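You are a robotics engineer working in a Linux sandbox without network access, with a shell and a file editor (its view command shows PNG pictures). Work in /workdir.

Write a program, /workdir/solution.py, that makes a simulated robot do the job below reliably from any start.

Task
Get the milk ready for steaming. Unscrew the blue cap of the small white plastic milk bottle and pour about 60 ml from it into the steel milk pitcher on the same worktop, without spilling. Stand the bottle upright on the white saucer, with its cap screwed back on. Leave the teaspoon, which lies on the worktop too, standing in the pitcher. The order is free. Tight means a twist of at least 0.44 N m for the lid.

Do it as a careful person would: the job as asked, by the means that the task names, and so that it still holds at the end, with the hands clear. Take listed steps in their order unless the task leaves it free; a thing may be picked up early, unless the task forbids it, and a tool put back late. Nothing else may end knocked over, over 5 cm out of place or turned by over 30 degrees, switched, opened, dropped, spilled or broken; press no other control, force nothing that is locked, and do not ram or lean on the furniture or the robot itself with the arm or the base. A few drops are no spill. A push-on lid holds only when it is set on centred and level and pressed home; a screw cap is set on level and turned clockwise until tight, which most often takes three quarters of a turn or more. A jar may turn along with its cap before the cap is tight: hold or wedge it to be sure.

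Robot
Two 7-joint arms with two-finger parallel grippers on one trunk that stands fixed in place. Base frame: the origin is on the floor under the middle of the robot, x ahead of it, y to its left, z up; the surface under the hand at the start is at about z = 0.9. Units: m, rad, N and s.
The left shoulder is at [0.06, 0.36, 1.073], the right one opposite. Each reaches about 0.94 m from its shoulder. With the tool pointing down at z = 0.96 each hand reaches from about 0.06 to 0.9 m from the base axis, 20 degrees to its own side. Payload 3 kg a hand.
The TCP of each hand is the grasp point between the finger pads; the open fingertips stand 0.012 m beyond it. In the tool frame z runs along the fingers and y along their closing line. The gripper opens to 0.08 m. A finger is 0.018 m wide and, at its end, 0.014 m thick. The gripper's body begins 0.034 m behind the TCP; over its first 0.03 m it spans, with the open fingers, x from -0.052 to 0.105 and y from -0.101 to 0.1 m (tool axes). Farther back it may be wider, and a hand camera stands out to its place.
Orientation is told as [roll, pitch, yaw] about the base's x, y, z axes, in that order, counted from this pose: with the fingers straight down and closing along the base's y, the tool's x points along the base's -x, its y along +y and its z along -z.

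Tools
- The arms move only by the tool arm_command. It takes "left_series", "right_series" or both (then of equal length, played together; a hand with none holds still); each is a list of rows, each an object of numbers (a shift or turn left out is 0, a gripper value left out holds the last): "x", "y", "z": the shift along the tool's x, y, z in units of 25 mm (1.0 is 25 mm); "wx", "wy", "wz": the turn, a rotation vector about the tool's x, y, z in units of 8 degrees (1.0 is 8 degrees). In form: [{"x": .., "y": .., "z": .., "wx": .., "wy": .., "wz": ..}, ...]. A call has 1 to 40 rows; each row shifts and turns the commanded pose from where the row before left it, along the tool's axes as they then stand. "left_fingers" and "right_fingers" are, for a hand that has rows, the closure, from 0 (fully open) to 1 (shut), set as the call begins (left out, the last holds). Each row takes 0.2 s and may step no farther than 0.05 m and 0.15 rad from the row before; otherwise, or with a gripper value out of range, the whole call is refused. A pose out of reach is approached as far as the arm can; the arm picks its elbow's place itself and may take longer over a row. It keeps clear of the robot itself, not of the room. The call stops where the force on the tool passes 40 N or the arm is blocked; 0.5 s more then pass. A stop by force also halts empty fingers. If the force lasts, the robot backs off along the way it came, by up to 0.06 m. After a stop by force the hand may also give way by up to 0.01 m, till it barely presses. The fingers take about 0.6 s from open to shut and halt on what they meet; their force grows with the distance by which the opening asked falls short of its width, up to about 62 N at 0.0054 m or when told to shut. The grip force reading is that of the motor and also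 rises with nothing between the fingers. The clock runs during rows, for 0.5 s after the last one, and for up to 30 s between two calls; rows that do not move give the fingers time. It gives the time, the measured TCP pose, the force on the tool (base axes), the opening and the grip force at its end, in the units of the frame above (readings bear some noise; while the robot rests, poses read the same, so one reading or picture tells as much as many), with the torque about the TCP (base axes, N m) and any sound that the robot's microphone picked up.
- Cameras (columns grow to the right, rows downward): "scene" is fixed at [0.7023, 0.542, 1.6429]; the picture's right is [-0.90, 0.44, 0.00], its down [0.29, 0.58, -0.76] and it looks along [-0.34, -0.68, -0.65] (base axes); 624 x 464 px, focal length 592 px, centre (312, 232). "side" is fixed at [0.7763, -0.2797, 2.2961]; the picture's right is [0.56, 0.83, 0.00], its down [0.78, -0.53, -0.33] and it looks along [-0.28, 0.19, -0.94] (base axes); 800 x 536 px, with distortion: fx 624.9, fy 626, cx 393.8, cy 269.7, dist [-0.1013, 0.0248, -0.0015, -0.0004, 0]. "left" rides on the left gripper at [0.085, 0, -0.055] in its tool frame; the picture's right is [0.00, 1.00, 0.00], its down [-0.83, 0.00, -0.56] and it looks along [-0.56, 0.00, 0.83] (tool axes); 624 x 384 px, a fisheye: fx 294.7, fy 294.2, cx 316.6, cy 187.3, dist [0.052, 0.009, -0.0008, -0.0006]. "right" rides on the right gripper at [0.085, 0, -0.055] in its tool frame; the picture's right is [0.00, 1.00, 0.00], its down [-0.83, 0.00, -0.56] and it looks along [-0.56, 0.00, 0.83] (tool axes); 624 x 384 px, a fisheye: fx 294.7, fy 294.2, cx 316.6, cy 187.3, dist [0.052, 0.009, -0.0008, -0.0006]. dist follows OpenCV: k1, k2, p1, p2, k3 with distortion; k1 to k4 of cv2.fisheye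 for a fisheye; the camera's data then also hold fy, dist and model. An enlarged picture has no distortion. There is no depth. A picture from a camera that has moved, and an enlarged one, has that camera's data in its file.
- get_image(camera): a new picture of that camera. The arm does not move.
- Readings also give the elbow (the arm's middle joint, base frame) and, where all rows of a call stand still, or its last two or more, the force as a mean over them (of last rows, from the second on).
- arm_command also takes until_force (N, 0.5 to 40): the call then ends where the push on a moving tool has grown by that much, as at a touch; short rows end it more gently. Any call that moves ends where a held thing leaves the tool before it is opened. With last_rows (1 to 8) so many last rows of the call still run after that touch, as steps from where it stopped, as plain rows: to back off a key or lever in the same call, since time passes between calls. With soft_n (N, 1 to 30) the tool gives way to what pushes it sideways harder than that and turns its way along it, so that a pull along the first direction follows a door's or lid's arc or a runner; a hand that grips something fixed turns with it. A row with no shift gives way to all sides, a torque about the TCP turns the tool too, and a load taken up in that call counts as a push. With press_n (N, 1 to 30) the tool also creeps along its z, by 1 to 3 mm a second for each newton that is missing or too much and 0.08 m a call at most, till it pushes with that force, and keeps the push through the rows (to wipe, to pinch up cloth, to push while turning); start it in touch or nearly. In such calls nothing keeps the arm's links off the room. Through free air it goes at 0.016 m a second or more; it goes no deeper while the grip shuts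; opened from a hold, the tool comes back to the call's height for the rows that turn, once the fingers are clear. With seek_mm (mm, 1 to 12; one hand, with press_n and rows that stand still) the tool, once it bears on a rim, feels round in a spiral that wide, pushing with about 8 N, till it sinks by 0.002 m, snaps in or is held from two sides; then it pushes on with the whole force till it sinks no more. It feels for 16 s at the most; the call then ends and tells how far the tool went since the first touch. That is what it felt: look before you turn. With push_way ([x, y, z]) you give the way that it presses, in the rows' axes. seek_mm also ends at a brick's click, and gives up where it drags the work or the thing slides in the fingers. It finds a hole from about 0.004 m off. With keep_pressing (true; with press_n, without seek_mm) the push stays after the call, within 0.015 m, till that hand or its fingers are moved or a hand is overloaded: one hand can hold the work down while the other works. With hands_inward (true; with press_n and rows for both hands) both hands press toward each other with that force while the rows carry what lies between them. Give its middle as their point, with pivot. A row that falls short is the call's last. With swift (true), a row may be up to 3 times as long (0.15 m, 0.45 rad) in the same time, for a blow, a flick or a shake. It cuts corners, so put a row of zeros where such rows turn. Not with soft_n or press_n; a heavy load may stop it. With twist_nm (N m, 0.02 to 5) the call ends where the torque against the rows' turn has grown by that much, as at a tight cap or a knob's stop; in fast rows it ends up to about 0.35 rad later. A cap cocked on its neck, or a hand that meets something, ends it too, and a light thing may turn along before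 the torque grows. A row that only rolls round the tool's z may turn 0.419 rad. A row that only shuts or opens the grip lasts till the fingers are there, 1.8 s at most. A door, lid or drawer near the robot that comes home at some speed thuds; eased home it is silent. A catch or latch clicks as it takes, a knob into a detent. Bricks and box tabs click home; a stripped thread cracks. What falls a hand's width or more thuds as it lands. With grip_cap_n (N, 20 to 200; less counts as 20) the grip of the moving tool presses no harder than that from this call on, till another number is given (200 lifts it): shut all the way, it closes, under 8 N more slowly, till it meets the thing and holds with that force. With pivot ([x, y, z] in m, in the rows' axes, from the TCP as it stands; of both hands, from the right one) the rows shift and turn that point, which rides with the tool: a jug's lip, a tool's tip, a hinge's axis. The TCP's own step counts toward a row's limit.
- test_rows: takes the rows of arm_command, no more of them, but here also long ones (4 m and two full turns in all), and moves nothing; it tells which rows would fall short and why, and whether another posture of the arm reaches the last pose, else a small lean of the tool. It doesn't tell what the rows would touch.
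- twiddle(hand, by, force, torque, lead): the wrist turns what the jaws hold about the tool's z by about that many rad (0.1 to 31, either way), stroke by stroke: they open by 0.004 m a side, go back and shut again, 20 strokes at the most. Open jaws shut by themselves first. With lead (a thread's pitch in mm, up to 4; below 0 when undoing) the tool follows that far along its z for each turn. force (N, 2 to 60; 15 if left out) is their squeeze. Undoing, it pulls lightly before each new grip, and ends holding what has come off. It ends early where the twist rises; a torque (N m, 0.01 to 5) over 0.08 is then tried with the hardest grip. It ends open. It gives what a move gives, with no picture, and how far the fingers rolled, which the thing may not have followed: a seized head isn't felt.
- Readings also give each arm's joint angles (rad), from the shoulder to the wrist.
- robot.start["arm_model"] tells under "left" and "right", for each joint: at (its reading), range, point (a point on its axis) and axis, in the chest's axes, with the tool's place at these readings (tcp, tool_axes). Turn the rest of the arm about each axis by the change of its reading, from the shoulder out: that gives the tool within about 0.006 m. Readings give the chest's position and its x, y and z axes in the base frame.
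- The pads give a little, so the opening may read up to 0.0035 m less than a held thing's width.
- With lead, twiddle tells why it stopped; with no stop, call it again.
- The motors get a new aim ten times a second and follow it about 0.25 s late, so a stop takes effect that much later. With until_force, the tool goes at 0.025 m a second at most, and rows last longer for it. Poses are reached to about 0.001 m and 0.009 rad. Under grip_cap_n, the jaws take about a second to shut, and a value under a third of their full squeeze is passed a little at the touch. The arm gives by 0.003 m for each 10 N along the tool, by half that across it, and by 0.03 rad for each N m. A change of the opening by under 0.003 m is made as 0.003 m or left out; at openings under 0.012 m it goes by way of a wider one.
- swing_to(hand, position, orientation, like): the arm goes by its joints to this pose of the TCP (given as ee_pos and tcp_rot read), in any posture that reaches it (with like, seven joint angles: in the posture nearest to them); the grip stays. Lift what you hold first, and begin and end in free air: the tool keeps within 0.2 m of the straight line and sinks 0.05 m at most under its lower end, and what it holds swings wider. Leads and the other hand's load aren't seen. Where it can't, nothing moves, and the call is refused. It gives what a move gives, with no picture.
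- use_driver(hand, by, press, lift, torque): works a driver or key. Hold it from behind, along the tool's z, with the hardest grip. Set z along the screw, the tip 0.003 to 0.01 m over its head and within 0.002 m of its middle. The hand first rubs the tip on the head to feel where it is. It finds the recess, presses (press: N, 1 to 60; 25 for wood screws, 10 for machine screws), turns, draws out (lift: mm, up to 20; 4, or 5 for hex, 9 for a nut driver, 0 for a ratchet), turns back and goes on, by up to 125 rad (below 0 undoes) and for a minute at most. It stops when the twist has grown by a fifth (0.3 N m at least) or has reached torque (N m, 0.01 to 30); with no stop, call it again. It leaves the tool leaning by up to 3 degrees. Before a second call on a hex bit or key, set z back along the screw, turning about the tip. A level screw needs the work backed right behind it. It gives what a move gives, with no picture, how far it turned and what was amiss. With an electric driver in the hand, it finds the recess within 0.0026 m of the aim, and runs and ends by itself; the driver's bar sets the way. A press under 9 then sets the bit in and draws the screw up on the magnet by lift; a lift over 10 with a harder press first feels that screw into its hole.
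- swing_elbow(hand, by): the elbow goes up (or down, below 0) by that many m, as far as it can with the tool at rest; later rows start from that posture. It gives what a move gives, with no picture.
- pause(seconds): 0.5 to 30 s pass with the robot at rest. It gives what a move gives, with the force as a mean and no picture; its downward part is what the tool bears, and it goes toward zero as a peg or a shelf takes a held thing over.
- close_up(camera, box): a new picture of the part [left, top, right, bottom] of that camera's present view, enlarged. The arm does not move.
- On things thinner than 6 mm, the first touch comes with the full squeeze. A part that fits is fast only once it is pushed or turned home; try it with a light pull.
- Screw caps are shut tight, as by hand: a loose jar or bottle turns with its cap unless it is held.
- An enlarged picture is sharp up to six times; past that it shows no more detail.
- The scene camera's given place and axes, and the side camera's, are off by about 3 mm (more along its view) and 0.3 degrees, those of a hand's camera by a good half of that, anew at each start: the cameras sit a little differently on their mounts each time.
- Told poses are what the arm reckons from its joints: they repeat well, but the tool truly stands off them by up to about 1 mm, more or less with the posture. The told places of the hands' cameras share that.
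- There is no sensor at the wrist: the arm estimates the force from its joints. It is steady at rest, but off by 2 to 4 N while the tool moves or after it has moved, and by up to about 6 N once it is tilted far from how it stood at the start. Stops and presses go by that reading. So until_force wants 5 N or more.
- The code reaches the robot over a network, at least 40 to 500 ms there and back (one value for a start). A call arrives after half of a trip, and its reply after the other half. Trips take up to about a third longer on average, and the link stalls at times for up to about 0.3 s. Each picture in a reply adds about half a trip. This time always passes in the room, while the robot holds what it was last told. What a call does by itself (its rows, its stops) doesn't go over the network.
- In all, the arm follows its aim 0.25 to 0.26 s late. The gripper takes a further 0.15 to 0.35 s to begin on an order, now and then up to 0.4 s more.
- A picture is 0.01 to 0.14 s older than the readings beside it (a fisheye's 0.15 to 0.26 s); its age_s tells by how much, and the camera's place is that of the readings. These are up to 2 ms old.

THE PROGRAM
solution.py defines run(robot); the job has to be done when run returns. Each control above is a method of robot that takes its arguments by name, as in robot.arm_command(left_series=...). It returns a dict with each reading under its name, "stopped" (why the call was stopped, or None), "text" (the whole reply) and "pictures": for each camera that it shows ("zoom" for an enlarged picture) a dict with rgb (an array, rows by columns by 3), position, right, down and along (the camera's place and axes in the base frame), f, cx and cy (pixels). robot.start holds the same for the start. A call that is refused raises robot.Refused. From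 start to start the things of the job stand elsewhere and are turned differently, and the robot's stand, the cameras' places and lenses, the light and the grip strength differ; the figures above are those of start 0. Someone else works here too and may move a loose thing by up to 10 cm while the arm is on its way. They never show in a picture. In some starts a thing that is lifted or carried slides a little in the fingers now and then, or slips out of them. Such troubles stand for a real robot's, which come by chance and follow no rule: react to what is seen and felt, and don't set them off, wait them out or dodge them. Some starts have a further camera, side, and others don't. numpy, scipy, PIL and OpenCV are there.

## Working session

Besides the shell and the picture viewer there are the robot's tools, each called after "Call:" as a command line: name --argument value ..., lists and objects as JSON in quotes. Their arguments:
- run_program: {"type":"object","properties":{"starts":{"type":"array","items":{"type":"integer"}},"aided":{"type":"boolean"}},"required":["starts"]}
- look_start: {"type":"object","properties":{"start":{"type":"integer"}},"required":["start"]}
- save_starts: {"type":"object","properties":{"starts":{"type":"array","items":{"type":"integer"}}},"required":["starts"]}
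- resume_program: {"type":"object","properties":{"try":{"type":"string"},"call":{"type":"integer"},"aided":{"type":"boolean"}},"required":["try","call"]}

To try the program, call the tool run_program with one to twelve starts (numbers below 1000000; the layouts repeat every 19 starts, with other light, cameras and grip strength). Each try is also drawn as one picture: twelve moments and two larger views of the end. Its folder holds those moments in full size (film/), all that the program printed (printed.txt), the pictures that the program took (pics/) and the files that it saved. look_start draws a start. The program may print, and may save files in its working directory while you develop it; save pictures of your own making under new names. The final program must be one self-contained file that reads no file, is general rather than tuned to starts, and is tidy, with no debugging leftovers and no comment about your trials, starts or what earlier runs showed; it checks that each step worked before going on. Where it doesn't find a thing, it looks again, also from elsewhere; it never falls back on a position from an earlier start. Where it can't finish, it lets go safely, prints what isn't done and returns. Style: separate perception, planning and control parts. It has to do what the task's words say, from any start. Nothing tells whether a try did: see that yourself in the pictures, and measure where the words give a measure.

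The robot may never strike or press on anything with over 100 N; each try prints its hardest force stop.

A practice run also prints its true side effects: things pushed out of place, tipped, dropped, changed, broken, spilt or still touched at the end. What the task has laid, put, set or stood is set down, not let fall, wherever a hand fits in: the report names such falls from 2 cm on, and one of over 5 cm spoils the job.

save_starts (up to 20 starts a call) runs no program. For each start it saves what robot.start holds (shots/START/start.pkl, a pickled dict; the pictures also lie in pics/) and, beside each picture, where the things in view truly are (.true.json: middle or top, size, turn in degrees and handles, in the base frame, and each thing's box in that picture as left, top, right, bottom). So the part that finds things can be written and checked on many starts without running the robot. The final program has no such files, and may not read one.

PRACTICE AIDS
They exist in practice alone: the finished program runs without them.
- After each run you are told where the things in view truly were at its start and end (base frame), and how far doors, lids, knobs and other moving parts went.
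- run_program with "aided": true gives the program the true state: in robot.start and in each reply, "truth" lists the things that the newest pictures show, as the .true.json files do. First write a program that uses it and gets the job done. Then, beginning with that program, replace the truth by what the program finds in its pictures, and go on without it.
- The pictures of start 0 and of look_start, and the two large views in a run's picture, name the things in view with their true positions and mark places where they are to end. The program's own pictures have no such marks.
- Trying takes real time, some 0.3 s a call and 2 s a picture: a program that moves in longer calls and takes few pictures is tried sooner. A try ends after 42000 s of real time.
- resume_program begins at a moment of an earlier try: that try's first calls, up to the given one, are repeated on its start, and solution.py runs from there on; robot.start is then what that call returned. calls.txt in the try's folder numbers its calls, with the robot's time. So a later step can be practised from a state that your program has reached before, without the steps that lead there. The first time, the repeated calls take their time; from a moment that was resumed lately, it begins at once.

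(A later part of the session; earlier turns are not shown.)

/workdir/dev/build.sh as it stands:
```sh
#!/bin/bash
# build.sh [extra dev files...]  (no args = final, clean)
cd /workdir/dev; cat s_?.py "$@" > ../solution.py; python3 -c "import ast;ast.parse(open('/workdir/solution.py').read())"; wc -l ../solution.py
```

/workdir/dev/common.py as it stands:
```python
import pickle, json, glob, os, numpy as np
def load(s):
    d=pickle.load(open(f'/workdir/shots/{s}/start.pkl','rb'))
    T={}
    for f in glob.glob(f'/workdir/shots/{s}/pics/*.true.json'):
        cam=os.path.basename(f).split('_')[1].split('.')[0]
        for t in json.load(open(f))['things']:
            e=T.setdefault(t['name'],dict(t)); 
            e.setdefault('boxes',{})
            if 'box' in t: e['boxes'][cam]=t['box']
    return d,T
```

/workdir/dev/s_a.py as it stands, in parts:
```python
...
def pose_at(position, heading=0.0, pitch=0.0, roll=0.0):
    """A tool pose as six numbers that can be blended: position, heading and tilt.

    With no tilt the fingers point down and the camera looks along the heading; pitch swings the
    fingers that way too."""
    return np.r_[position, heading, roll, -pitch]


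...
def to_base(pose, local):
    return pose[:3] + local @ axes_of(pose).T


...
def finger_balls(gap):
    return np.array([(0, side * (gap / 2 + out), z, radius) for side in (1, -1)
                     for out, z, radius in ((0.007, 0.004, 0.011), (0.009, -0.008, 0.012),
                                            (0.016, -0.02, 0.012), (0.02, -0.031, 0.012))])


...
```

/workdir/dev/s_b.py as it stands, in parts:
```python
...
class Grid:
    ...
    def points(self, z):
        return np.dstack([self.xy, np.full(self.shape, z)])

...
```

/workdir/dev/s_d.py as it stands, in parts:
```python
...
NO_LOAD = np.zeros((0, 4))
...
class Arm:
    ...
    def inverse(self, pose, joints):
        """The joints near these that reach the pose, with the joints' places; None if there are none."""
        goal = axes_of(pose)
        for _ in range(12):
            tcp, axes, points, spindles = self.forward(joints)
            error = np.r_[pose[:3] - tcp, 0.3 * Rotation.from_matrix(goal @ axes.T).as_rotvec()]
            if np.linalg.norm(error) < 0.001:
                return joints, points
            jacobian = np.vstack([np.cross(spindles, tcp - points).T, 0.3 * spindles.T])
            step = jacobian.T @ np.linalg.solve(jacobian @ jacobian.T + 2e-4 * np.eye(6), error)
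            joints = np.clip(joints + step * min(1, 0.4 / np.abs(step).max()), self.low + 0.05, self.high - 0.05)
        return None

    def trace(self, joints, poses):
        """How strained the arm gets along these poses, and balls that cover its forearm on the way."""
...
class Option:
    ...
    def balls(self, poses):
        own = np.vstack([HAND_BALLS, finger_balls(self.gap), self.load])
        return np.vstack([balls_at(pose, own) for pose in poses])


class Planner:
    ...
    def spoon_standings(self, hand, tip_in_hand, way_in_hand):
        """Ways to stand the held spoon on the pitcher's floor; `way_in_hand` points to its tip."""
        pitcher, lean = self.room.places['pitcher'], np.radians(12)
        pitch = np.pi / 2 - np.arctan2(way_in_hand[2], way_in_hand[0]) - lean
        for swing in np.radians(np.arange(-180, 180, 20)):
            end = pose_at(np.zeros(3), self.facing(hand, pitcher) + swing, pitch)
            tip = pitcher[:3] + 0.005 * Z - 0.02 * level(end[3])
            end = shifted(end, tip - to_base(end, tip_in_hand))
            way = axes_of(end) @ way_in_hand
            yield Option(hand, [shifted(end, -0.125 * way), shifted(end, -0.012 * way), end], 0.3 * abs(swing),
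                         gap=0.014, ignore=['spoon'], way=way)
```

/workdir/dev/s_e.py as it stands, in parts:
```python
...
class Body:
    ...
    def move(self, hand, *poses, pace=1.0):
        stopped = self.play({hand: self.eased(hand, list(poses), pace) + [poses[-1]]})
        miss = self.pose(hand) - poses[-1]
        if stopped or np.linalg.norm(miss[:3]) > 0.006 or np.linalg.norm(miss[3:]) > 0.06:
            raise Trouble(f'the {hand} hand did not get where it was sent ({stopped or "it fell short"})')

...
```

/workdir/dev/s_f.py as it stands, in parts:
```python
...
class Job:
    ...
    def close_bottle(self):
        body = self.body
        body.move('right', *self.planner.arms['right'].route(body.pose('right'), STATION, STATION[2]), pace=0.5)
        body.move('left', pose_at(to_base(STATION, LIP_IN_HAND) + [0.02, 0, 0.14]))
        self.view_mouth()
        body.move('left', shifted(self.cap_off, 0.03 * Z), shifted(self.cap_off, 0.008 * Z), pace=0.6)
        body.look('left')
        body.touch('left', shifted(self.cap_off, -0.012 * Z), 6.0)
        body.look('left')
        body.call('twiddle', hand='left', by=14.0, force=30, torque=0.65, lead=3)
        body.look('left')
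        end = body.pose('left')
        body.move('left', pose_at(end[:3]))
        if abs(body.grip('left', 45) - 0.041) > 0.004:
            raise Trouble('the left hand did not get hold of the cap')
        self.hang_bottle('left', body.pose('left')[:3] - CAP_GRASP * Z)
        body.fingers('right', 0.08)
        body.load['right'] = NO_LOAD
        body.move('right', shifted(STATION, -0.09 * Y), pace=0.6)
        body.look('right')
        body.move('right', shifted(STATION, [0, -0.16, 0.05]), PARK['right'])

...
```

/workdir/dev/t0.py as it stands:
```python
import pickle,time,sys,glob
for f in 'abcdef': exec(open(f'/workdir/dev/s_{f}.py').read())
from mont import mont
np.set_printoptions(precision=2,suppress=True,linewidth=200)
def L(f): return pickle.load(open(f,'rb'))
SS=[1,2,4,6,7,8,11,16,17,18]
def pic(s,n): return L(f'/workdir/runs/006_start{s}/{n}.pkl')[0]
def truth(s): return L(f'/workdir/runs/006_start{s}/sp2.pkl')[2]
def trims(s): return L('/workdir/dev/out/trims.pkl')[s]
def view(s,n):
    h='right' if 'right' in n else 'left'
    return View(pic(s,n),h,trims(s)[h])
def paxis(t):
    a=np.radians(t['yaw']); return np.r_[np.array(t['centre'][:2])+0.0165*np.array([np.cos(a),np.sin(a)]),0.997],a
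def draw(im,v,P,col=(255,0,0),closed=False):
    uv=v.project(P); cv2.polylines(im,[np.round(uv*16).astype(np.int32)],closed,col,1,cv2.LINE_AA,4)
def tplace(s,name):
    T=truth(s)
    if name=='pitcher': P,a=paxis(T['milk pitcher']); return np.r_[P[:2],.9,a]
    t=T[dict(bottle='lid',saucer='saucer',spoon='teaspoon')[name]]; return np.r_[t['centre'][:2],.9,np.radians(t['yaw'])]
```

```bash
cd /workdir/dev; python3 - <<'EOF'
import re
s=open('s_d.py').read()
old=s[s.index("            jacobian = np.vstack([np.cross(spindles"):s.index("            joints = np.clip(joints + step")]
new='''            jacobian = np.vstack([np.cross(spindles, tcp - points).T, 0.3 * spindles.T])
            elbow_up = 3 * np.cross(spindles, points[3] - points)[:, 2] * (np.arange(7) < 3)
            spare = np.linalg.svd(jacobian)[2][-1]
            step = jacobian.T @ np.linalg.solve(jacobian @ jacobian.T + 2e-4 * np.eye(6), error)
            step += spare * (spare @ elbow_up) * (attempt < 2)
'''
s=s.replace(old,new).replace("        for _ in range(12):\n            tcp, axes","        for attempt in range(12):\n            tcp, axes")
s=s.replace("""        own = np.vstack([HAND_BALLS, finger_balls(self.gap), self.load])""","""        own = np.vstack([HAND_BALLS, NO_LOAD if self.gap is None else finger_balls(self.gap), self.load])""")
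s=s.replace("""                         gap=0.014, ignore=['spoon'], way=way)""","""                         gap=None, ignore=['spoon'], way=way)""")
open('s_d.py','w').write(s)
EOF
python3 t7.py
```

```text
1 37 30 [0.5, 0]
  cap n=7 0.1s [ 0.48 -0.15  1.05 -0.88  0.    0.  ] 0.0 
  pour n=10 0.4s [ 0.46 -0.07  1.02  2.24  0.   -0.17] 6.6 80.00000000000001
  look n=12 0.1s [ 0.42  0.08  1.15 -1.95  0.   -0.28] 5.03 
  spoon n=12 0.2s [ 0.55  0.04  0.92 -1.45  0.    0.61] 0.43 0.0
  spoonR n=9 0.2s [ 0.55  0.04  0.92 -1.45  0.    0.61] 0.43 0.0
  stand n=12 0.2s [ 0.39  0.02  1.01 -1.5   0.   -0.68] 0.21 
2 42 27 [0.25, 0]
  cap n=7 0.1s [ 0.4  -0.24  1.05 -1.05  0.    0.  ] 0.0 
  pour n=11 0.3s [ 0.5   0.01  1.02  1.91  0.   -0.17] 6.25 59.99999999999999
  look n=12 0.1s [ 0.51  0.16  1.15 -2.27  0.   -0.28] 5.03 
  spoon n=9 0.1s [0.56 0.16 0.92 1.4  0.   0.49] 1.3 -0.2617993877991494
  spoonR n=1 0.0s [0.57 0.16 0.92 1.66 0.   0.49] 3.81 0.0
  stand n=12 0.2s [ 0.46  0.12  1.01 -1.25  0.   -0.68] 0.21 
4 20 9 [0.25, 0]
  cap n=7 0.1s [ 0.41 -0.24  1.05 -1.04  0.    0.  ] 0.0 
  pour n=11 0.4s [ 0.59 -0.    1.02  2.5   0.   -0.17] 6.95 100.0
  look n=12 0.1s [ 0.54  0.15  1.19 -1.95  0.   -0.28] 5.44 
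  spoon n=12 0.2s [ 0.44 -0.11  0.92 -1.03  0.    0.61] 0.27 0.0
  spoonR n=12 0.2s [ 0.44 -0.11  0.92 -1.03  0.    0.49] 0.51 0.0
  stand n=12 0.2s [ 0.5   0.07  1.01 -0.59  0.   -0.68] 0.0 
6 36 25 [0.5, 0]
  cap n=7 0.1s [ 0.39 -0.19  1.05 -1.02  0.    0.  ] 0.0 
  pour n=8 0.4s [ 0.69  0.09  1.03  2.15  0.   -0.17] 9.0 80.0
  look n=12 0.1s [ 0.56  0.18  1.15  0.06  0.   -0.28] 5.1 
  spoon n=14 0.2s [ 0.44  0.04  0.92 -2.69  0.    0.73] 2.09 0.5235987755982988
  spoonR n=12 0.2s [0.44 0.04 0.92 3.07 0.   0.61] 0.27 0.0
  stand n=14 0.2s [ 0.63  0.18  1.01  0.75  0.   -0.68] 0.31 
7 45 13 [0.5, 0]
  cap n=7 0.1s [ 0.46 -0.18  1.05 -0.93  0.    0.  ] 0.0 
  pour n=9 0.3s [ 0.67  0.07  1.02  2.33  0.   -0.17] 6.77 90.00000000000001
  look n=12 0.1s [ 0.62  0.21  1.15 -1.86  0.   -0.28] 5.03 
  spoon n=5 0.1s [ 0.88  0.18  0.92 -2.18  0.    0.73] 1.3 -0.2617993877991494
  spoonR n=0 0.0s
  stand n=12 0.2s [ 0.59  0.15  1.01 -0.38  0.   -0.68] 0.0 
8 47 28 [0.5, 0]
  cap n=7 0.1s [ 0.4  -0.24  1.05 -1.49  0.    0.  ] 0.44 
  pour n=11 0.4s [ 0.61 -0.15  1.03  2.29  0.   -0.17] 12.15 99.99999999999999
  look n=12 0.1s [ 0.47 -0.08  1.15  0.2   0.   -0.28] 5.1 
  spoon n=0 0.0s
  spoonR n=0 0.0s
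  relay n=12 0.4s [ 0.86  0.17  0.92 -2.06  0.    0.52] 1.2 (np.float64(0.0), 0.01)
  stand n=12 0.1s [ 0.53 -0.06  1.01 -0.73  0.   -0.68] 0.0 
11 56 36 [None, 0]
  cap n=7 0.1s [ 0.46 -0.2   1.05 -0.95  0.    0.  ] 0.0 
  pour n=10 0.4s [ 0.45 -0.05  1.02  2.46  0.   -0.17] 7.45 90.0
  look n=12 0.1s [ 0.38  0.09  1.15 -1.73  0.   -0.28] 5.03 
  spoon n=12 0.2s [ 0.56  0.2   0.92 -2.95  0.    0.61] 0.27 0.0
  spoonR n=12 0.2s [0.56 0.2  0.92 3.33 0.   0.61] 0.27 0.0
  stand n=12 0.2s [ 0.37  0.03  1.01 -1.53  0.   -0.68] 0.21 
16 49 17 [0.25, 0]
  cap n=7 0.1s [ 0.55 -0.09  1.05 -0.74  0.    0.  ] 0.0 
  pour n=10 0.4s [ 0.39  0.11  1.02  1.17  0.   -0.17] 7.03 9.999999999999995
  look n=12 0.1s [ 0.39  0.26  1.15 -0.93  0.   -0.28] 5.03 
  spoon n=0 0.0s
  spoonR n=0 0.0s
  relay n=12 0.6s [ 0.89  0.07  0.92 -3.4   0.    0.52] 1.2 (np.float64(0.0), 0.01)
  stand n=11 0.2s [ 0.43  0.21  1.01 -1.44  0.   -0.68] 0.31 
17 45 22 [0.25, 0]
  cap n=7 0.1s [ 0.52 -0.09  1.05 -0.77  0.    0.  ] 0.0 
  pour n=7 0.3s [ 0.67  0.08  1.02  1.8   0.   -0.17] 7.25 59.99999999999999
  look n=12 0.1s [ 0.58  0.21  1.15 -0.3   0.   -0.28] 5.04 
  spoon n=12 0.2s [ 0.56  0.11  0.92 -1.52  0.    0.61] 0.27 0.0
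  spoonR n=5 0.2s [ 0.56  0.11  0.92 -1.52  0.    0.73] 0.52 0.0
  stand n=12 0.2s [ 0.64  0.19  1.01 -0.29  0.   -0.68] 0.0 
18 54 36 [None, 0]
  cap n=7 0.1s [ 0.5  -0.16  1.05 -0.86  0.    0.  ] 0.0 
  pour n=11 0.3s [ 0.46 -0.03  1.02  2.29  0.   -0.17] 7.2 79.99999999999999
  look n=12 0.1s [ 0.32  0.04  1.15  0.2   0.   -0.28] 5.03 
  spoon n=10 0.1s [ 0.51  0.18  0.92 -2.53  0.    0.49] 0.51 0.0
  spoonR n=8 0.2s [0.51 0.18 0.92 3.75 0.   0.49] 0.51 0.0
  stand n=12 0.2s [ 0.39  0.06  1.01 -1.79  0.   -0.68] 0.31 
```

```bash
cd /workdir/dev; ./build.sh wrap.py
```

```text
1275 ../solution.py
```

Call:
run_program --starts '[1,4,7,8]' --aided true

```text
start 1: the program ran to its end; ended at 159 s after 63 calls; force stops 0; side effects: milk is still touched; milk/cap is still touched; picture: runs/007_start1/film.png
truly, at the start (base frame, m): milk bottle middle [0.479, -0.151, 0.976], turned -143.0 degrees; milk pitcher middle [0.376, 0.01, 0.948], turned 15.0 degrees; saucer middle [0.683, -0.219, 0.909], turned 91.0 degrees; teaspoon middle [0.548, 0.069, 0.907], turned 97.0 degrees; lid middle [0.479, -0.151, 1.048], turned -144.0 degrees; chocolate syrup lid middle [0.338, -0.484, 1.104], turned to 163.0 degrees (shut 0.0, open 165.0); syrup cap middle [0.403, -0.619, 1.202], turned 130.0 degrees; steam wand middle [0.521, 0.375, 1.104], turned to 42.0 degrees (shut 0.0, open 65.0); stemmed glass middle [0.405, -0.415, 0.981], turned 90.0 degrees; power button middle [0.545, 0.455, 1.164], slid to -0.0 (shut 0.0, open 0.002); espresso button middle [0.571, 0.467, 1.164], slid to -0.0 (shut 0.0, open 0.002); chocolate syrup bottle middle [0.357, -0.523, 1.003], turned 116.0 degrees; shot glass middle [0.561, -0.459, 0.934], turned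 20.0 degrees; long coffee button middle [0.596, 0.479, 1.164], slid to -0.0 (shut 0.0, open 0.002); steam dial middle [0.587, 0.465, 1.123], turned to 0.0 degrees (shut 0.0, open -60.0)
truly, at the end (base frame, m): milk bottle middle [0.549, 0.005, 1.145], turned -93.0 degrees; milk pitcher middle [0.376, 0.01, 0.948], turned 15.0 degrees; saucer middle [0.683, -0.219, 0.909], turned 91.0 degrees; teaspoon middle [0.548, 0.069, 0.907], turned 97.0 degrees; lid middle [0.558, 0.006, 1.354], turned -105.0 degrees; steam wand middle [0.521, 0.375, 1.104], turned to 42.0 degrees (shut 0.0, open 65.0); top island drawer middle [0.532, 0.092, 0.747], slid to 0.0 (shut 0.0, open 0.42)
truly, parts that move: chocolate syrup lid turns from 0 (shut) to 165 (open) degrees: 163 at the start, 163 to 163 on the way, 163 at the end; steam wand turns from 0 (shut) to 65 (open) degrees: 42 at the start, 42 to 42 on the way, 42 at the end; power button slides from 0 (shut) to 2 (open) mm: -0 at the start, -0 to -0 on the way, -0 at the end; espresso button slides from 0 (shut) to 2 (open) mm: -0 at the start, -0 to -0 on the way, -0 at the end; long coffee button slides from 0 (shut) to 2 (open) mm: -0 at the start, -0 to -0 on the way, -0 at the end; steam dial turns from 0 (shut) to -60 (open) degrees: 0 at the start, 0 to 0 on the way, 0 at the end; rinse button slides from 0 (shut) to 2 (open) mm: -0 at the start, -0 to -0 on the way, -0 at the end; top island drawer slides from 0 (shut) to 420 (open) mm: 0 at the start, 0 to 0 on the way, 0 at the end
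Not done: the left hand did not get where it was sent (it fell short)

start 4: the program ran to its end; ended at 184 s after 63 calls; force stops 0; side effects: milk is still touched; milk/cap is still touched; picture: runs/007_start4/film.png
truly, at the start (base frame, m): milk bottle middle [0.414, -0.241, 0.976], turned -13.0 degrees; milk pitcher middle [0.488, 0.059, 0.948], turned 8.0 degrees; saucer middle [0.659, -0.13, 0.909], turned 67.0 degrees; teaspoon middle [0.425, -0.085, 0.907], turned 121.0 degrees; steam wand middle [0.471, 0.325, 1.104], turned to 42.0 degrees (shut 0.0, open 65.0); lid middle [0.414, -0.241, 1.048], turned -13.0 degrees; chocolate syrup lid middle [0.288, -0.534, 1.104], turned to 163.0 degrees (shut 0.0, open 165.0); power button middle [0.495, 0.405, 1.164], slid to -0.0 (shut 0.0, open 0.002); espresso button middle [0.521, 0.417, 1.164], slid to -0.0 (shut 0.0, open 0.002); steam dial middle [0.537, 0.415, 1.123], turned to 0.0 degrees (shut 0.0, open -60.0); long coffee button middle [0.546, 0.429, 1.164], slid to -0.0 (shut 0.0, open 0.002); stemmed glass middle [0.355, -0.465, 0.981], turned 90.0 degrees; rinse button middle [0.571, 0.441, 1.164], slid to -0.0 (shut 0.0, open 0.002); syrup cap middle [0.353, -0.669, 1.202], turned 130.0 degrees; chocolate syrup bottle middle [0.307, -0.573, 1.003], turned 116.0 degrees; drip grid middle [0.556, 0.373, 0.932], turned 25.0 degrees
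truly, at the end (base frame, m): milk bottle middle [0.55, 0.005, 1.145], turned 45.0 degrees; milk pitcher middle [0.488, 0.059, 0.948], turned 8.0 degrees; saucer middle [0.659, -0.13, 0.909], turned 67.0 degrees; teaspoon middle [0.425, -0.085, 0.907], turned 121.0 degrees; lid middle [0.563, 0.011, 1.355], turned 42.0 degrees; steam wand middle [0.471, 0.325, 1.104], turned to 42.0 degrees (shut 0.0, open 65.0); power button middle [0.495, 0.405, 1.164], slid to -0.0 (shut 0.0, open 0.002); steam dial middle [0.537, 0.415, 1.123], turned to 0.0 degrees (shut 0.0, open -60.0); espresso button middle [0.521, 0.417, 1.164], slid to -0.0 (shut 0.0, open 0.002); drip grid middle [0.556, 0.373, 0.932], turned 25.0 degrees; long coffee button middle [0.546, 0.429, 1.164], slid to -0.0 (shut 0.0, open 0.002); rinse button middle [0.571, 0.441, 1.164], slid to -0.0 (shut 0.0, open 0.002)
truly, parts that move: steam wand turns from 0 (shut) to 65 (open) degrees: 42 at the start, 42 to 42 on the way, 42 at the end; chocolate syrup lid turns from 0 (shut) to 165 (open) degrees: 163 at the start, 163 to 163 on the way, 163 at the end; power button slides from 0 (shut) to 2 (open) mm: -0 at the start, -0 to -0 on the way, -0 at the end; espresso button slides from 0 (shut) to 2 (open) mm: -0 at the start, -0 to -0 on the way, -0 at the end; steam dial turns from 0 (shut) to -60 (open) degrees: 0 at the start, 0 to 0 on the way, 0 at the end; long coffee button slides from 0 (shut) to 2 (open) mm: -0 at the start, -0 to -0 on the way, -0 at the end; rinse button slides from 0 (shut) to 2 (open) mm: -0 at the start, -0 to -0 on the way, -0 at the end
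Not done: the left hand did not get where it was sent (it fell short)

start 7: the program ran to its end; ended at 160 s after 63 calls; force stops 0; side effects: milk is still touched; milk/cap is still touched; picture: runs/007_start7/film.png
truly, at the start (base frame, m): milk bottle middle [0.46, -0.177, 0.976], turned -138.0 degrees; milk pitcher middle [0.581, 0.135, 0.948], turned 29.0 degrees; saucer middle [0.77, -0.132, 0.909], turned -69.0 degrees; teaspoon middle [0.892, 0.211, 0.907], turned 70.0 degrees; lid middle [0.46, -0.177, 1.048], turned -138.0 degrees; chocolate syrup lid middle [0.388, -0.434, 1.104], turned to 163.0 degrees (shut 0.0, open 165.0); steam wand middle [0.571, 0.425, 1.104], turned to 42.0 degrees (shut 0.0, open 65.0); syrup cap middle [0.453, -0.569, 1.202], turned 130.0 degrees; power button middle [0.595, 0.505, 1.164], slid to -0.0 (shut 0.0, open 0.002); stemmed glass middle [0.455, -0.365, 0.981], turned 90.0 degrees; espresso button middle [0.621, 0.517, 1.164], slid to -0.0 (shut 0.0, open 0.002); steam dial middle [0.637, 0.515, 1.123], turned to 0.0 degrees (shut 0.0, open -60.0); long coffee button middle [0.646, 0.529, 1.164], slid to -0.0 (shut 0.0, open 0.002); chocolate syrup bottle middle [0.407, -0.473, 1.003], turned 116.0 degrees; rinse button middle [0.672, 0.54, 1.164], slid to -0.0 (shut 0.0, open 0.002); shot glass middle [0.611, -0.409, 0.934], turned 20.0 degrees
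truly, at the end (base frame, m): milk bottle middle [0.551, 0.009, 1.146], turned -75.0 degrees; milk pitcher middle [0.581, 0.135, 0.948], turned 29.0 degrees; saucer middle [0.77, -0.132, 0.909], turned -69.0 degrees; teaspoon middle [0.892, 0.211, 0.907], turned 70.0 degrees; lid middle [0.572, 0.023, 1.354], turned -85.0 degrees; stemmed glass middle [0.455, -0.365, 0.981], turned 90.0 degrees; steam wand middle [0.571, 0.425, 1.104], turned to 42.0 degrees (shut 0.0, open 65.0)
truly, parts that move: chocolate syrup lid turns from 0 (shut) to 165 (open) degrees: 163 at the start, 163 to 163 on the way, 163 at the end; steam wand turns from 0 (shut) to 65 (open) degrees: 42 at the start, 42 to 42 on the way, 42 at the end; power button slides from 0 (shut) to 2 (open) mm: -0 at the start, -0 to -0 on the way, -0 at the end; espresso button slides from 0 (shut) to 2 (open) mm: -0 at the start, -0 to -0 on the way, -0 at the end; steam dial turns from 0 (shut) to -60 (open) degrees: 0 at the start, 0 to 0 on the way, 0 at the end; long coffee button slides from 0 (shut) to 2 (open) mm: -0 at the start, -0 to -0 on the way, -0 at the end; rinse button slides from 0 (shut) to 2 (open) mm: -0 at the start, -0 to -0 on the way, -0 at the end
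Not done: the left hand did not get where it was sent (it fell short)

start 8: the program ran to its end; ended at 164 s after 63 calls; force stops 0; side effects: milk is still touched; milk/cap is still touched; picture: runs/007_start8/film.png
truly, at the start (base frame, m): milk bottle middle [0.403, -0.24, 0.976], turned -176.0 degrees; milk pitcher middle [0.543, -0.085, 0.948], turned 113.0 degrees; saucer middle [0.714, -0.177, 0.909], turned 90.0 degrees; teaspoon middle [0.863, 0.18, 0.907], turned -118.0 degrees; chocolate syrup lid middle [0.338, -0.484, 1.104], turned to 163.0 degrees (shut 0.0, open 165.0); syrup cap middle [0.403, -0.619, 1.202], turned 130.0 degrees; lid middle [0.403, -0.24, 1.048], turned -176.0 degrees; stemmed glass middle [0.405, -0.415, 0.981], turned 90.0 degrees; chocolate syrup bottle middle [0.357, -0.523, 1.003], turned 116.0 degrees; syrup bottle middle [0.403, -0.619, 1.054], turned 130.0 degrees; shot glass middle [0.561, -0.459, 0.934], turned 20.0 degrees; steam wand middle [0.521, 0.375, 1.104], turned to 42.0 degrees (shut 0.0, open 65.0); shot glass middle [0.513, -0.53, 0.934], turned 130.0 degrees; power button middle [0.545, 0.455, 1.164], slid to -0.0 (shut 0.0, open 0.002); espresso button middle [0.571, 0.467, 1.164], slid to -0.0 (shut 0.0, open 0.002)
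truly, at the end (base frame, m): milk bottle middle [0.55, 0.006, 1.144], turned -116.0 degrees; milk pitcher middle [0.543, -0.085, 0.948], turned 113.0 degrees; saucer middle [0.714, -0.177, 0.909], turned 90.0 degrees; teaspoon middle [0.863, 0.18, 0.907], turned -118.0 degrees; lid middle [0.558, -0.004, 1.351], turned -126.0 degrees; steam wand middle [0.521, 0.375, 1.104], turned to 42.0 degrees (shut 0.0, open 65.0)
truly, parts that move: chocolate syrup lid turns from 0 (shut) to 165 (open) degrees: 163 at the start, 163 to 163 on the way, 163 at the end; steam wand turns from 0 (shut) to 65 (open) degrees: 42 at the start, 42 to 42 on the way, 42 at the end; power button slides from 0 (shut) to 2 (open) mm: -0 at the start, -0 to -0 on the way, -0 at the end; espresso button slides from 0 (shut) to 2 (open) mm: -0 at the start, -0 to -0 on the way, -0 at the end; long coffee button slides from 0 (shut) to 2 (open) mm: -0 at the start, -0 to -0 on the way, -0 at the end; steam dial turns from 0 (shut) to -60 (open) degrees: 0 at the start, 0 to 0 on the way, 0 at the end; rinse button slides from 0 (shut) to 2 (open) mm: -0 at the start, -0 to -0 on the way, -0 at the end
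Not done: the left hand did not get where it was sent (it fell short)
```

```bash
cd /workdir/runs; cut -c1-230 007_start1/log.txt | sed -n '25,200p' | grep -v "get_image\|close_up"; ls 007_start1
```

```text
   survey {'bottle': array([ 0.4793, -0.1505,  0.9   ,  0.    ]), 'saucer': array([ 0.6831, -0.2193,  0.9   ,  0.    ]), 'pitcher': array([0.394 , 0.0155, 0.9   , 0.2618]), 'spoon': array([0.5503, 0.0722, 0.9   , 1.6941])} {'left'
23 t=47.9 lift_bottle/park arm_command {right: 20} | r [0.42, -0.5511, 1.3688] [0.0, -0.001, -0.003] F[1.7, -1.0, -1.5] g0.0801 0.0 
24 t=48.6 open_bottle/lift_bottle arm_command {left: 1, left_fingers: 0.0, grip_cap_n: 200} | l [0.7198, 0.1193, 1.1902] [-0.002, 0.005, -0.002] F[3.1, -1.2, -1.4] g0.0801 0.0 
   choose ('left', array([ 0.4793, -0.1505,  1.051 , -0.883 ,  0.    ,  0.    ]), np.float64(0.0)) 0.2 s
26 t=52.6 approach/go arm_command {left: 16} | l [0.4799, -0.1503, 1.1393] [0.009, -0.002, -0.885] F[2.3, -1.9, -2.6] g0.0801 0.0 
   refine bottle [ 0.4801 -0.1503  0.9     0.    ] 0.86
29 t=54.5 open_bottle/lift_bottle arm_command {left: 5} | l [0.48, -0.1504, 1.0808] [0.0, -0.002, -0.876] F[1.7, -1.3, -0.6] g0.0801 0.1 
30 t=58.1 open_bottle/lift_bottle arm_command {until_force: 8.0, left: 15} | l [0.4797, -0.1501, 1.0509] [-0.003, 0.005, -0.885] F[1.0, -0.4, 0.8] g0.0801 0.2 
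31 t=61.9 open_bottle/lift_bottle arm_command {left: 9, left_fingers: 1.0, grip_cap_n: 45} | l [0.4794, -0.1503, 1.0509] [-0.001, 0.005, -0.885] F[0.8, -0.6, 0.4] g0.0409 36.4 
      T milk bottle [0.479, -0.151, 0.977] -144.0 0
      T lid [0.479, -0.151, 1.049] -144.0 0
32 t=63.5 open_bottle/lift_bottle arm_command {left: 5} | l [0.4805, -0.1501, 1.0806] [-0.002, 0.007, -0.885] F[3.7, -0.8, -5.5] g0.0409 36.3 
      T milk bottle [0.48, -0.151, 1.006] -144.0 0
      T lid [0.48, -0.15, 1.078] -144.0 0
33 t=69.0 open_bottle arm_command {left: 24} | l [0.5498, 0.0057, 1.2193] [-0.002, 0.0, -0.005] F[0.5, -2.8, -5.8] g0.0409 36.8 
      T milk bottle [0.55, 0.005, 1.145] -93.0 0
      T lid [0.55, 0.005, 1.217] -93.0 0
35 t=77.7 open_bottle arm_command {right: 40} | r [0.5488, -0.0886, 1.1312] [2.466, -1.569, -0.89] F[2.0, -2.2, -0.3] g0.0801 0.0 
      T lid [0.55, 0.006, 1.217] -93.0 0
      T lid [0.55, 0.005, 1.217] -93.0 0
37 t=80.1 open_bottle arm_command {right: 8} | r [0.5505, 0.0, 1.1301] [2.028, -1.571, -0.461] F[0.5, -2.7, -1.5] g0.0801 0.1 
38 t=83.7 open_bottle arm_command {right: 9, right_fingers: 1.0, grip_cap_n: 35} | r [0.5505, 0.0001, 1.1299] [2.19, -1.571, -0.621] F[0.1, -2.9, -1.5] g0.0679 32.5 
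      T milk bottle [0.55, 0.005, 1.145] -93.0 1
      T lid [0.55, 0.005, 1.217] -93.0 1
      T lid [0.55, 0.005, 1.217] -93.0 0
40 t=117.4 open_bottle twiddle {hand: left, by: -12.0, force: 40, torque: 2.0, lead: -3} | l [0.5496, 0.0056, 1.2287] [-0.005, 0.002, 1.047] F[1.7, -3.7, -0.8] g0.0403 35.8 | STOP it has come off its thread and is still held
    {'fingers rolled': -7.33, 'strokes': 3} [[0.49, 0.18, -0.12]]
      T milk bottle [0.55, 0.005, 1.144] -93.0 1
      T lid [0.549, 0.005, 1.226] -43.0 0
42 t=119.3 open_bottle arm_command {left: 6} | l [0.549, 0.0058, 1.2588] [-0.005, 0.002, 1.047] F[2.2, -1.2, -2.7] g0.0403 36.2 
      T lid [0.549, 0.006, 1.256] -43.0 0
43 t=122.7 open_bottle/view_mouth arm_command {left: 14} | l [0.5701, 0.0052, 1.3122] [0.002, -0.001, 0.002] F[0.3, 0.0, -1.8] g0.0403 35.5 
      T lid [0.57, 0.005, 1.307] -102.0 0
48 t=127.7 pour arm_command {right: 19} | r [0.5199, -0.2395, 1.1911] [1.962, -1.571, -0.393] F[1.5, -2.0, -5.4] g0.0679 32.8 
      T milk bottle [0.52, -0.234, 1.207] -93.0 1
   choose ('left', array([ 0.4009,  0.0083,  1.33  , -0.8008,  0.    ,  0.    ]), np.float64(0.0)) 0.8 s
50 t=131.0 find/go arm_command {left: 13} | l [0.4011, 0.0083, 1.3296] [-0.002, -0.002, -0.796] F[1.9, 0.5, -0.1] g0.0403 35.5 
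      T milk bottle [0.52, -0.234, 1.206] -93.0 1
      T lid [0.401, 0.008, 1.325] -148.0 0
   refine pitcher [0.3932 0.0155 0.9    0.2618] 0.81
   choose ('right', array([ 0.4588, -0.0673,  1.0202,  2.2412,  0.    , -0.1745]), np.float64(6.6)) 1.7 s
54 t=136.3 pour/go arm_command {right: 20} | r [0.4338, -0.0352, 1.1297] [0.042, -1.422, 2.199] F[2.8, -2.3, -4.5] g0.0679 32.7 
      T milk bottle [0.429, -0.029, 1.144] -55.0 9
55 t=138.7 pour arm_command {right: 9} | r [0.4332, -0.0352, 1.0441] [-0.009, -1.218, 2.25] F[-0.5, -2.6, -3.6] g0.0679 32.7 
      T milk bottle [0.427, -0.027, 1.056] -55.0 21
      T lid [0.401, 0.008, 1.324] -148.0 0
   choose ('left', array([ 0.4187,  0.08  ,  1.1533, -1.9476,  0.    , -0.2793]), np.float64(5.03)) 0.6 s
57 t=144.1 pour/go arm_command {left: 23} | l [0.4193, 0.0805, 1.1533] [-0.002, -0.276, -1.951] F[2.0, 0.1, -1.1] g0.0403 35.1 
      T milk bottle [0.427, -0.027, 1.057] -55.0 21
      T lid [0.418, 0.079, 1.148] 147.0 16
      T lid [0.418, 0.079, 1.149] 147.0 16
   refine pitcher [0.3917 0.0143 0.9    0.2618] 0.57
60 t=149.6 pour arm_command {left: 23} | l [0.4004, 0.0086, 1.3301] [-0.005, -0.007, -0.798] F[1.9, -0.3, -3.0] g0.0403 35.6 
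      T lid [0.4, 0.008, 1.325] -148.0 1
61 t=152.0 pour arm_command {right: 9} | r [0.434, -0.0351, 1.1296] [-0.005, -1.419, 2.245] F[0.4, -4.6, -4.6] g0.0679 32.6 
      T milk bottle [0.429, -0.029, 1.144] -55.0 9
62 t=156.6 close_bottle arm_command {right: 20} | r [0.5491, 0.0004, 1.13] [3.04, -1.571, -1.466] F[0.3, -3.3, -3.3] g0.0679 32.6 
      T milk bottle [0.549, 0.005, 1.145] -93.0 1
63 t=159.0 close_bottle arm_command {left: 11} | l [0.5578, 0.0062, 1.3596] [0.0, 0.0, -0.056] F[1.9, 0.4, -0.1] g0.0403 35.5 
      T lid [0.558, 0.006, 1.355] -105.0 0
calls.txt
film
film.png
log.txt
pics
printed.txt
room.pkl
solution.py
v003.pkl
v004.pkl
v005.pkl
v006.pkl
v008.pkl
v009.pkl
v011.pkl
v012.pkl
v013.pkl
v014.pkl
v016.pkl
v017.pkl
v019.pkl
v020.pkl
v021.pkl
v022.pkl
v027.pkl
v028.pkl
v034.pkl
v036.pkl
v039.pkl
v041.pkl
v044.pkl
v045.pkl
v046.pkl
v047.pkl
v051.pkl
v052.pkl
v058.pkl
v059.pkl
```

```bash
cd /workdir/dev; cat > sv.py <<'EOF'
# sv.py run_dir cols scale n n n ... -> out/a.png montage of saved views
import sys,pickle,numpy as np,cv2
def L(f): return pickle.load(open(f,'rb'))
cols,sc=int(sys.argv[1]),float(sys.argv[2]); ims=[]
for a in sys.argv[3:]:
    d,ns=a.split(':')
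    for n in ns.split(','):
        v=L(f'/workdir/runs/{d}/v{int(n):03d}.pkl'); im=v['pic']['rgb'].copy()
        h=int(384*sc); im=cv2.resize(im,(int(im.shape[1]*h/im.shape[0]),h),interpolation=cv2.INTER_AREA)
        c=np.zeros((h,int(624*sc),3),np.uint8); c[:,:min(im.shape[1],c.shape[1])]=im[:,:c.shape[1]]
        cv2.putText(c,f"{d[-7:]}:{n}{v['hand'][0]}",(3,14),0,0.45,(255,0,0),1); ims.append(c)
while len(ims)%cols: ims.append(ims[0]*0)
cv2.imwrite('/workdir/dev/out/a.png',np.vstack([np.hstack(ims[i:i+cols]) for i in range(0,len(ims),cols)])[...,::-1])
EOF
python3 sv.py 3 0.9 007_start1:34,36,39,41,44,45,46,47,59 && echo ok
```

```text
ok
```

View /workdir/dev/out/a.png

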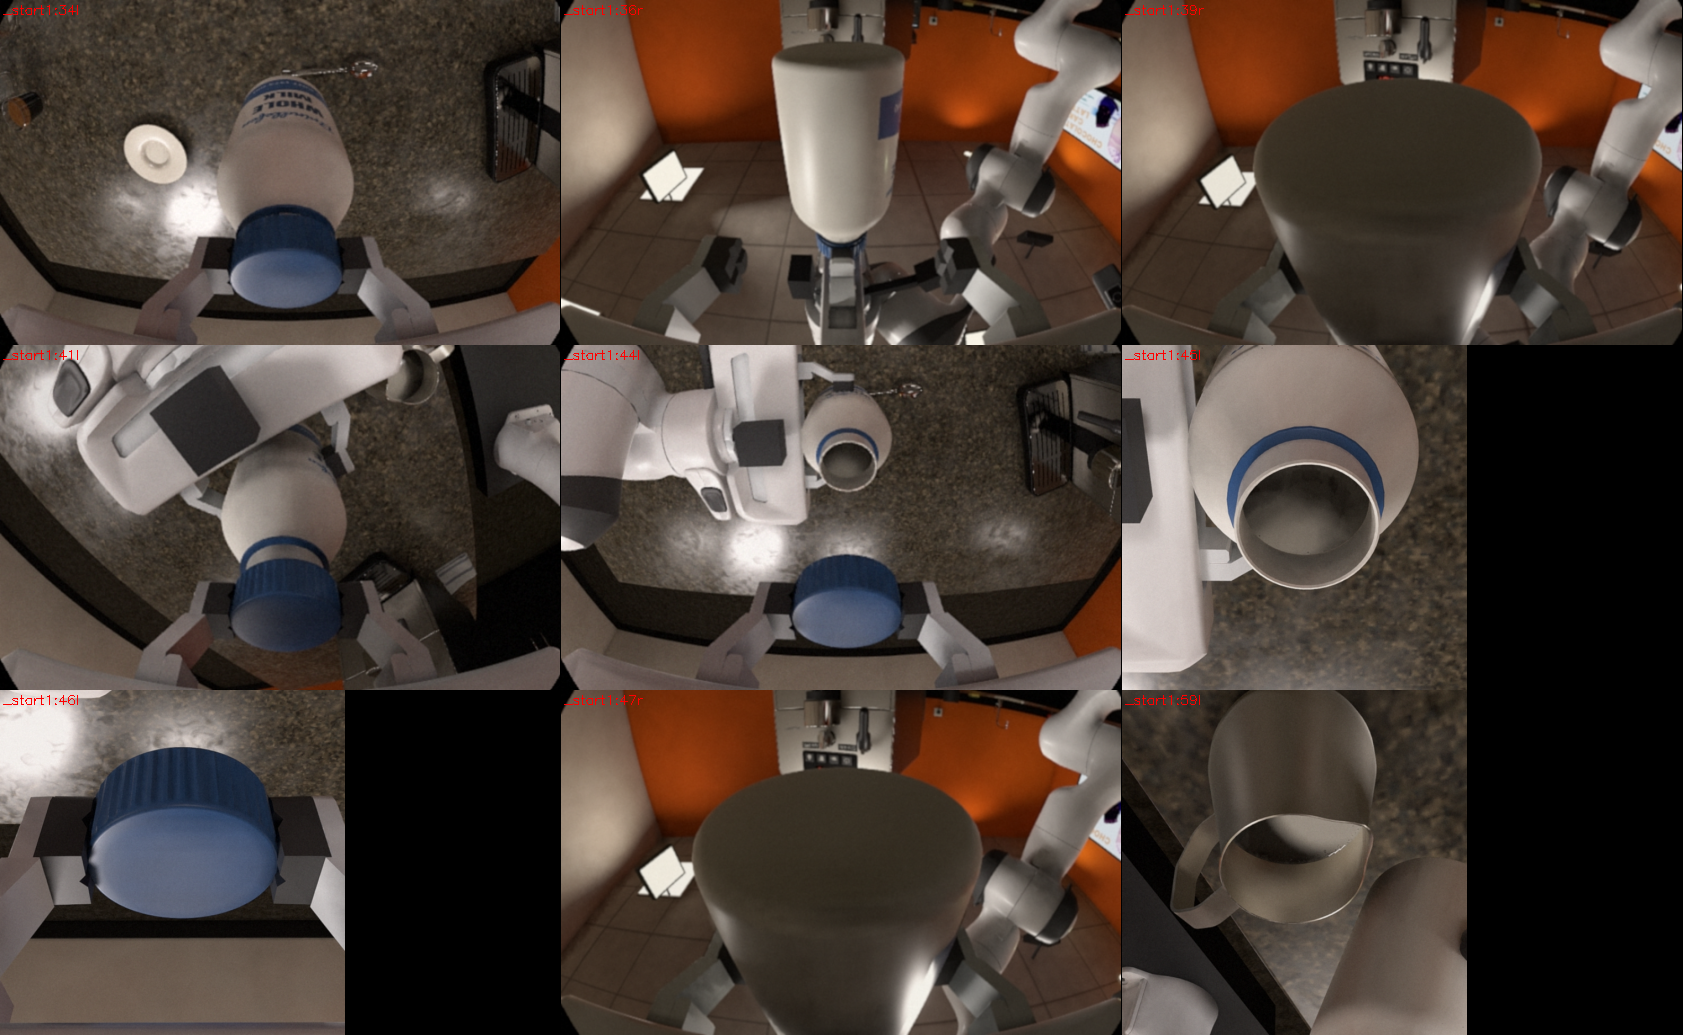

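```bash
cd /workdir/dev; python3 - <<'EOF'
s=open('s_f.py').read()
s=s.replace("        body.move('left', pose_at(to_base(STATION, LIP_IN_HAND) + [0.02, 0, 0.14]))\n","")
open('s_f.py','w').write(s)
EOF
./build.sh wrap.py
```

```text
1274 ../solution.py
```

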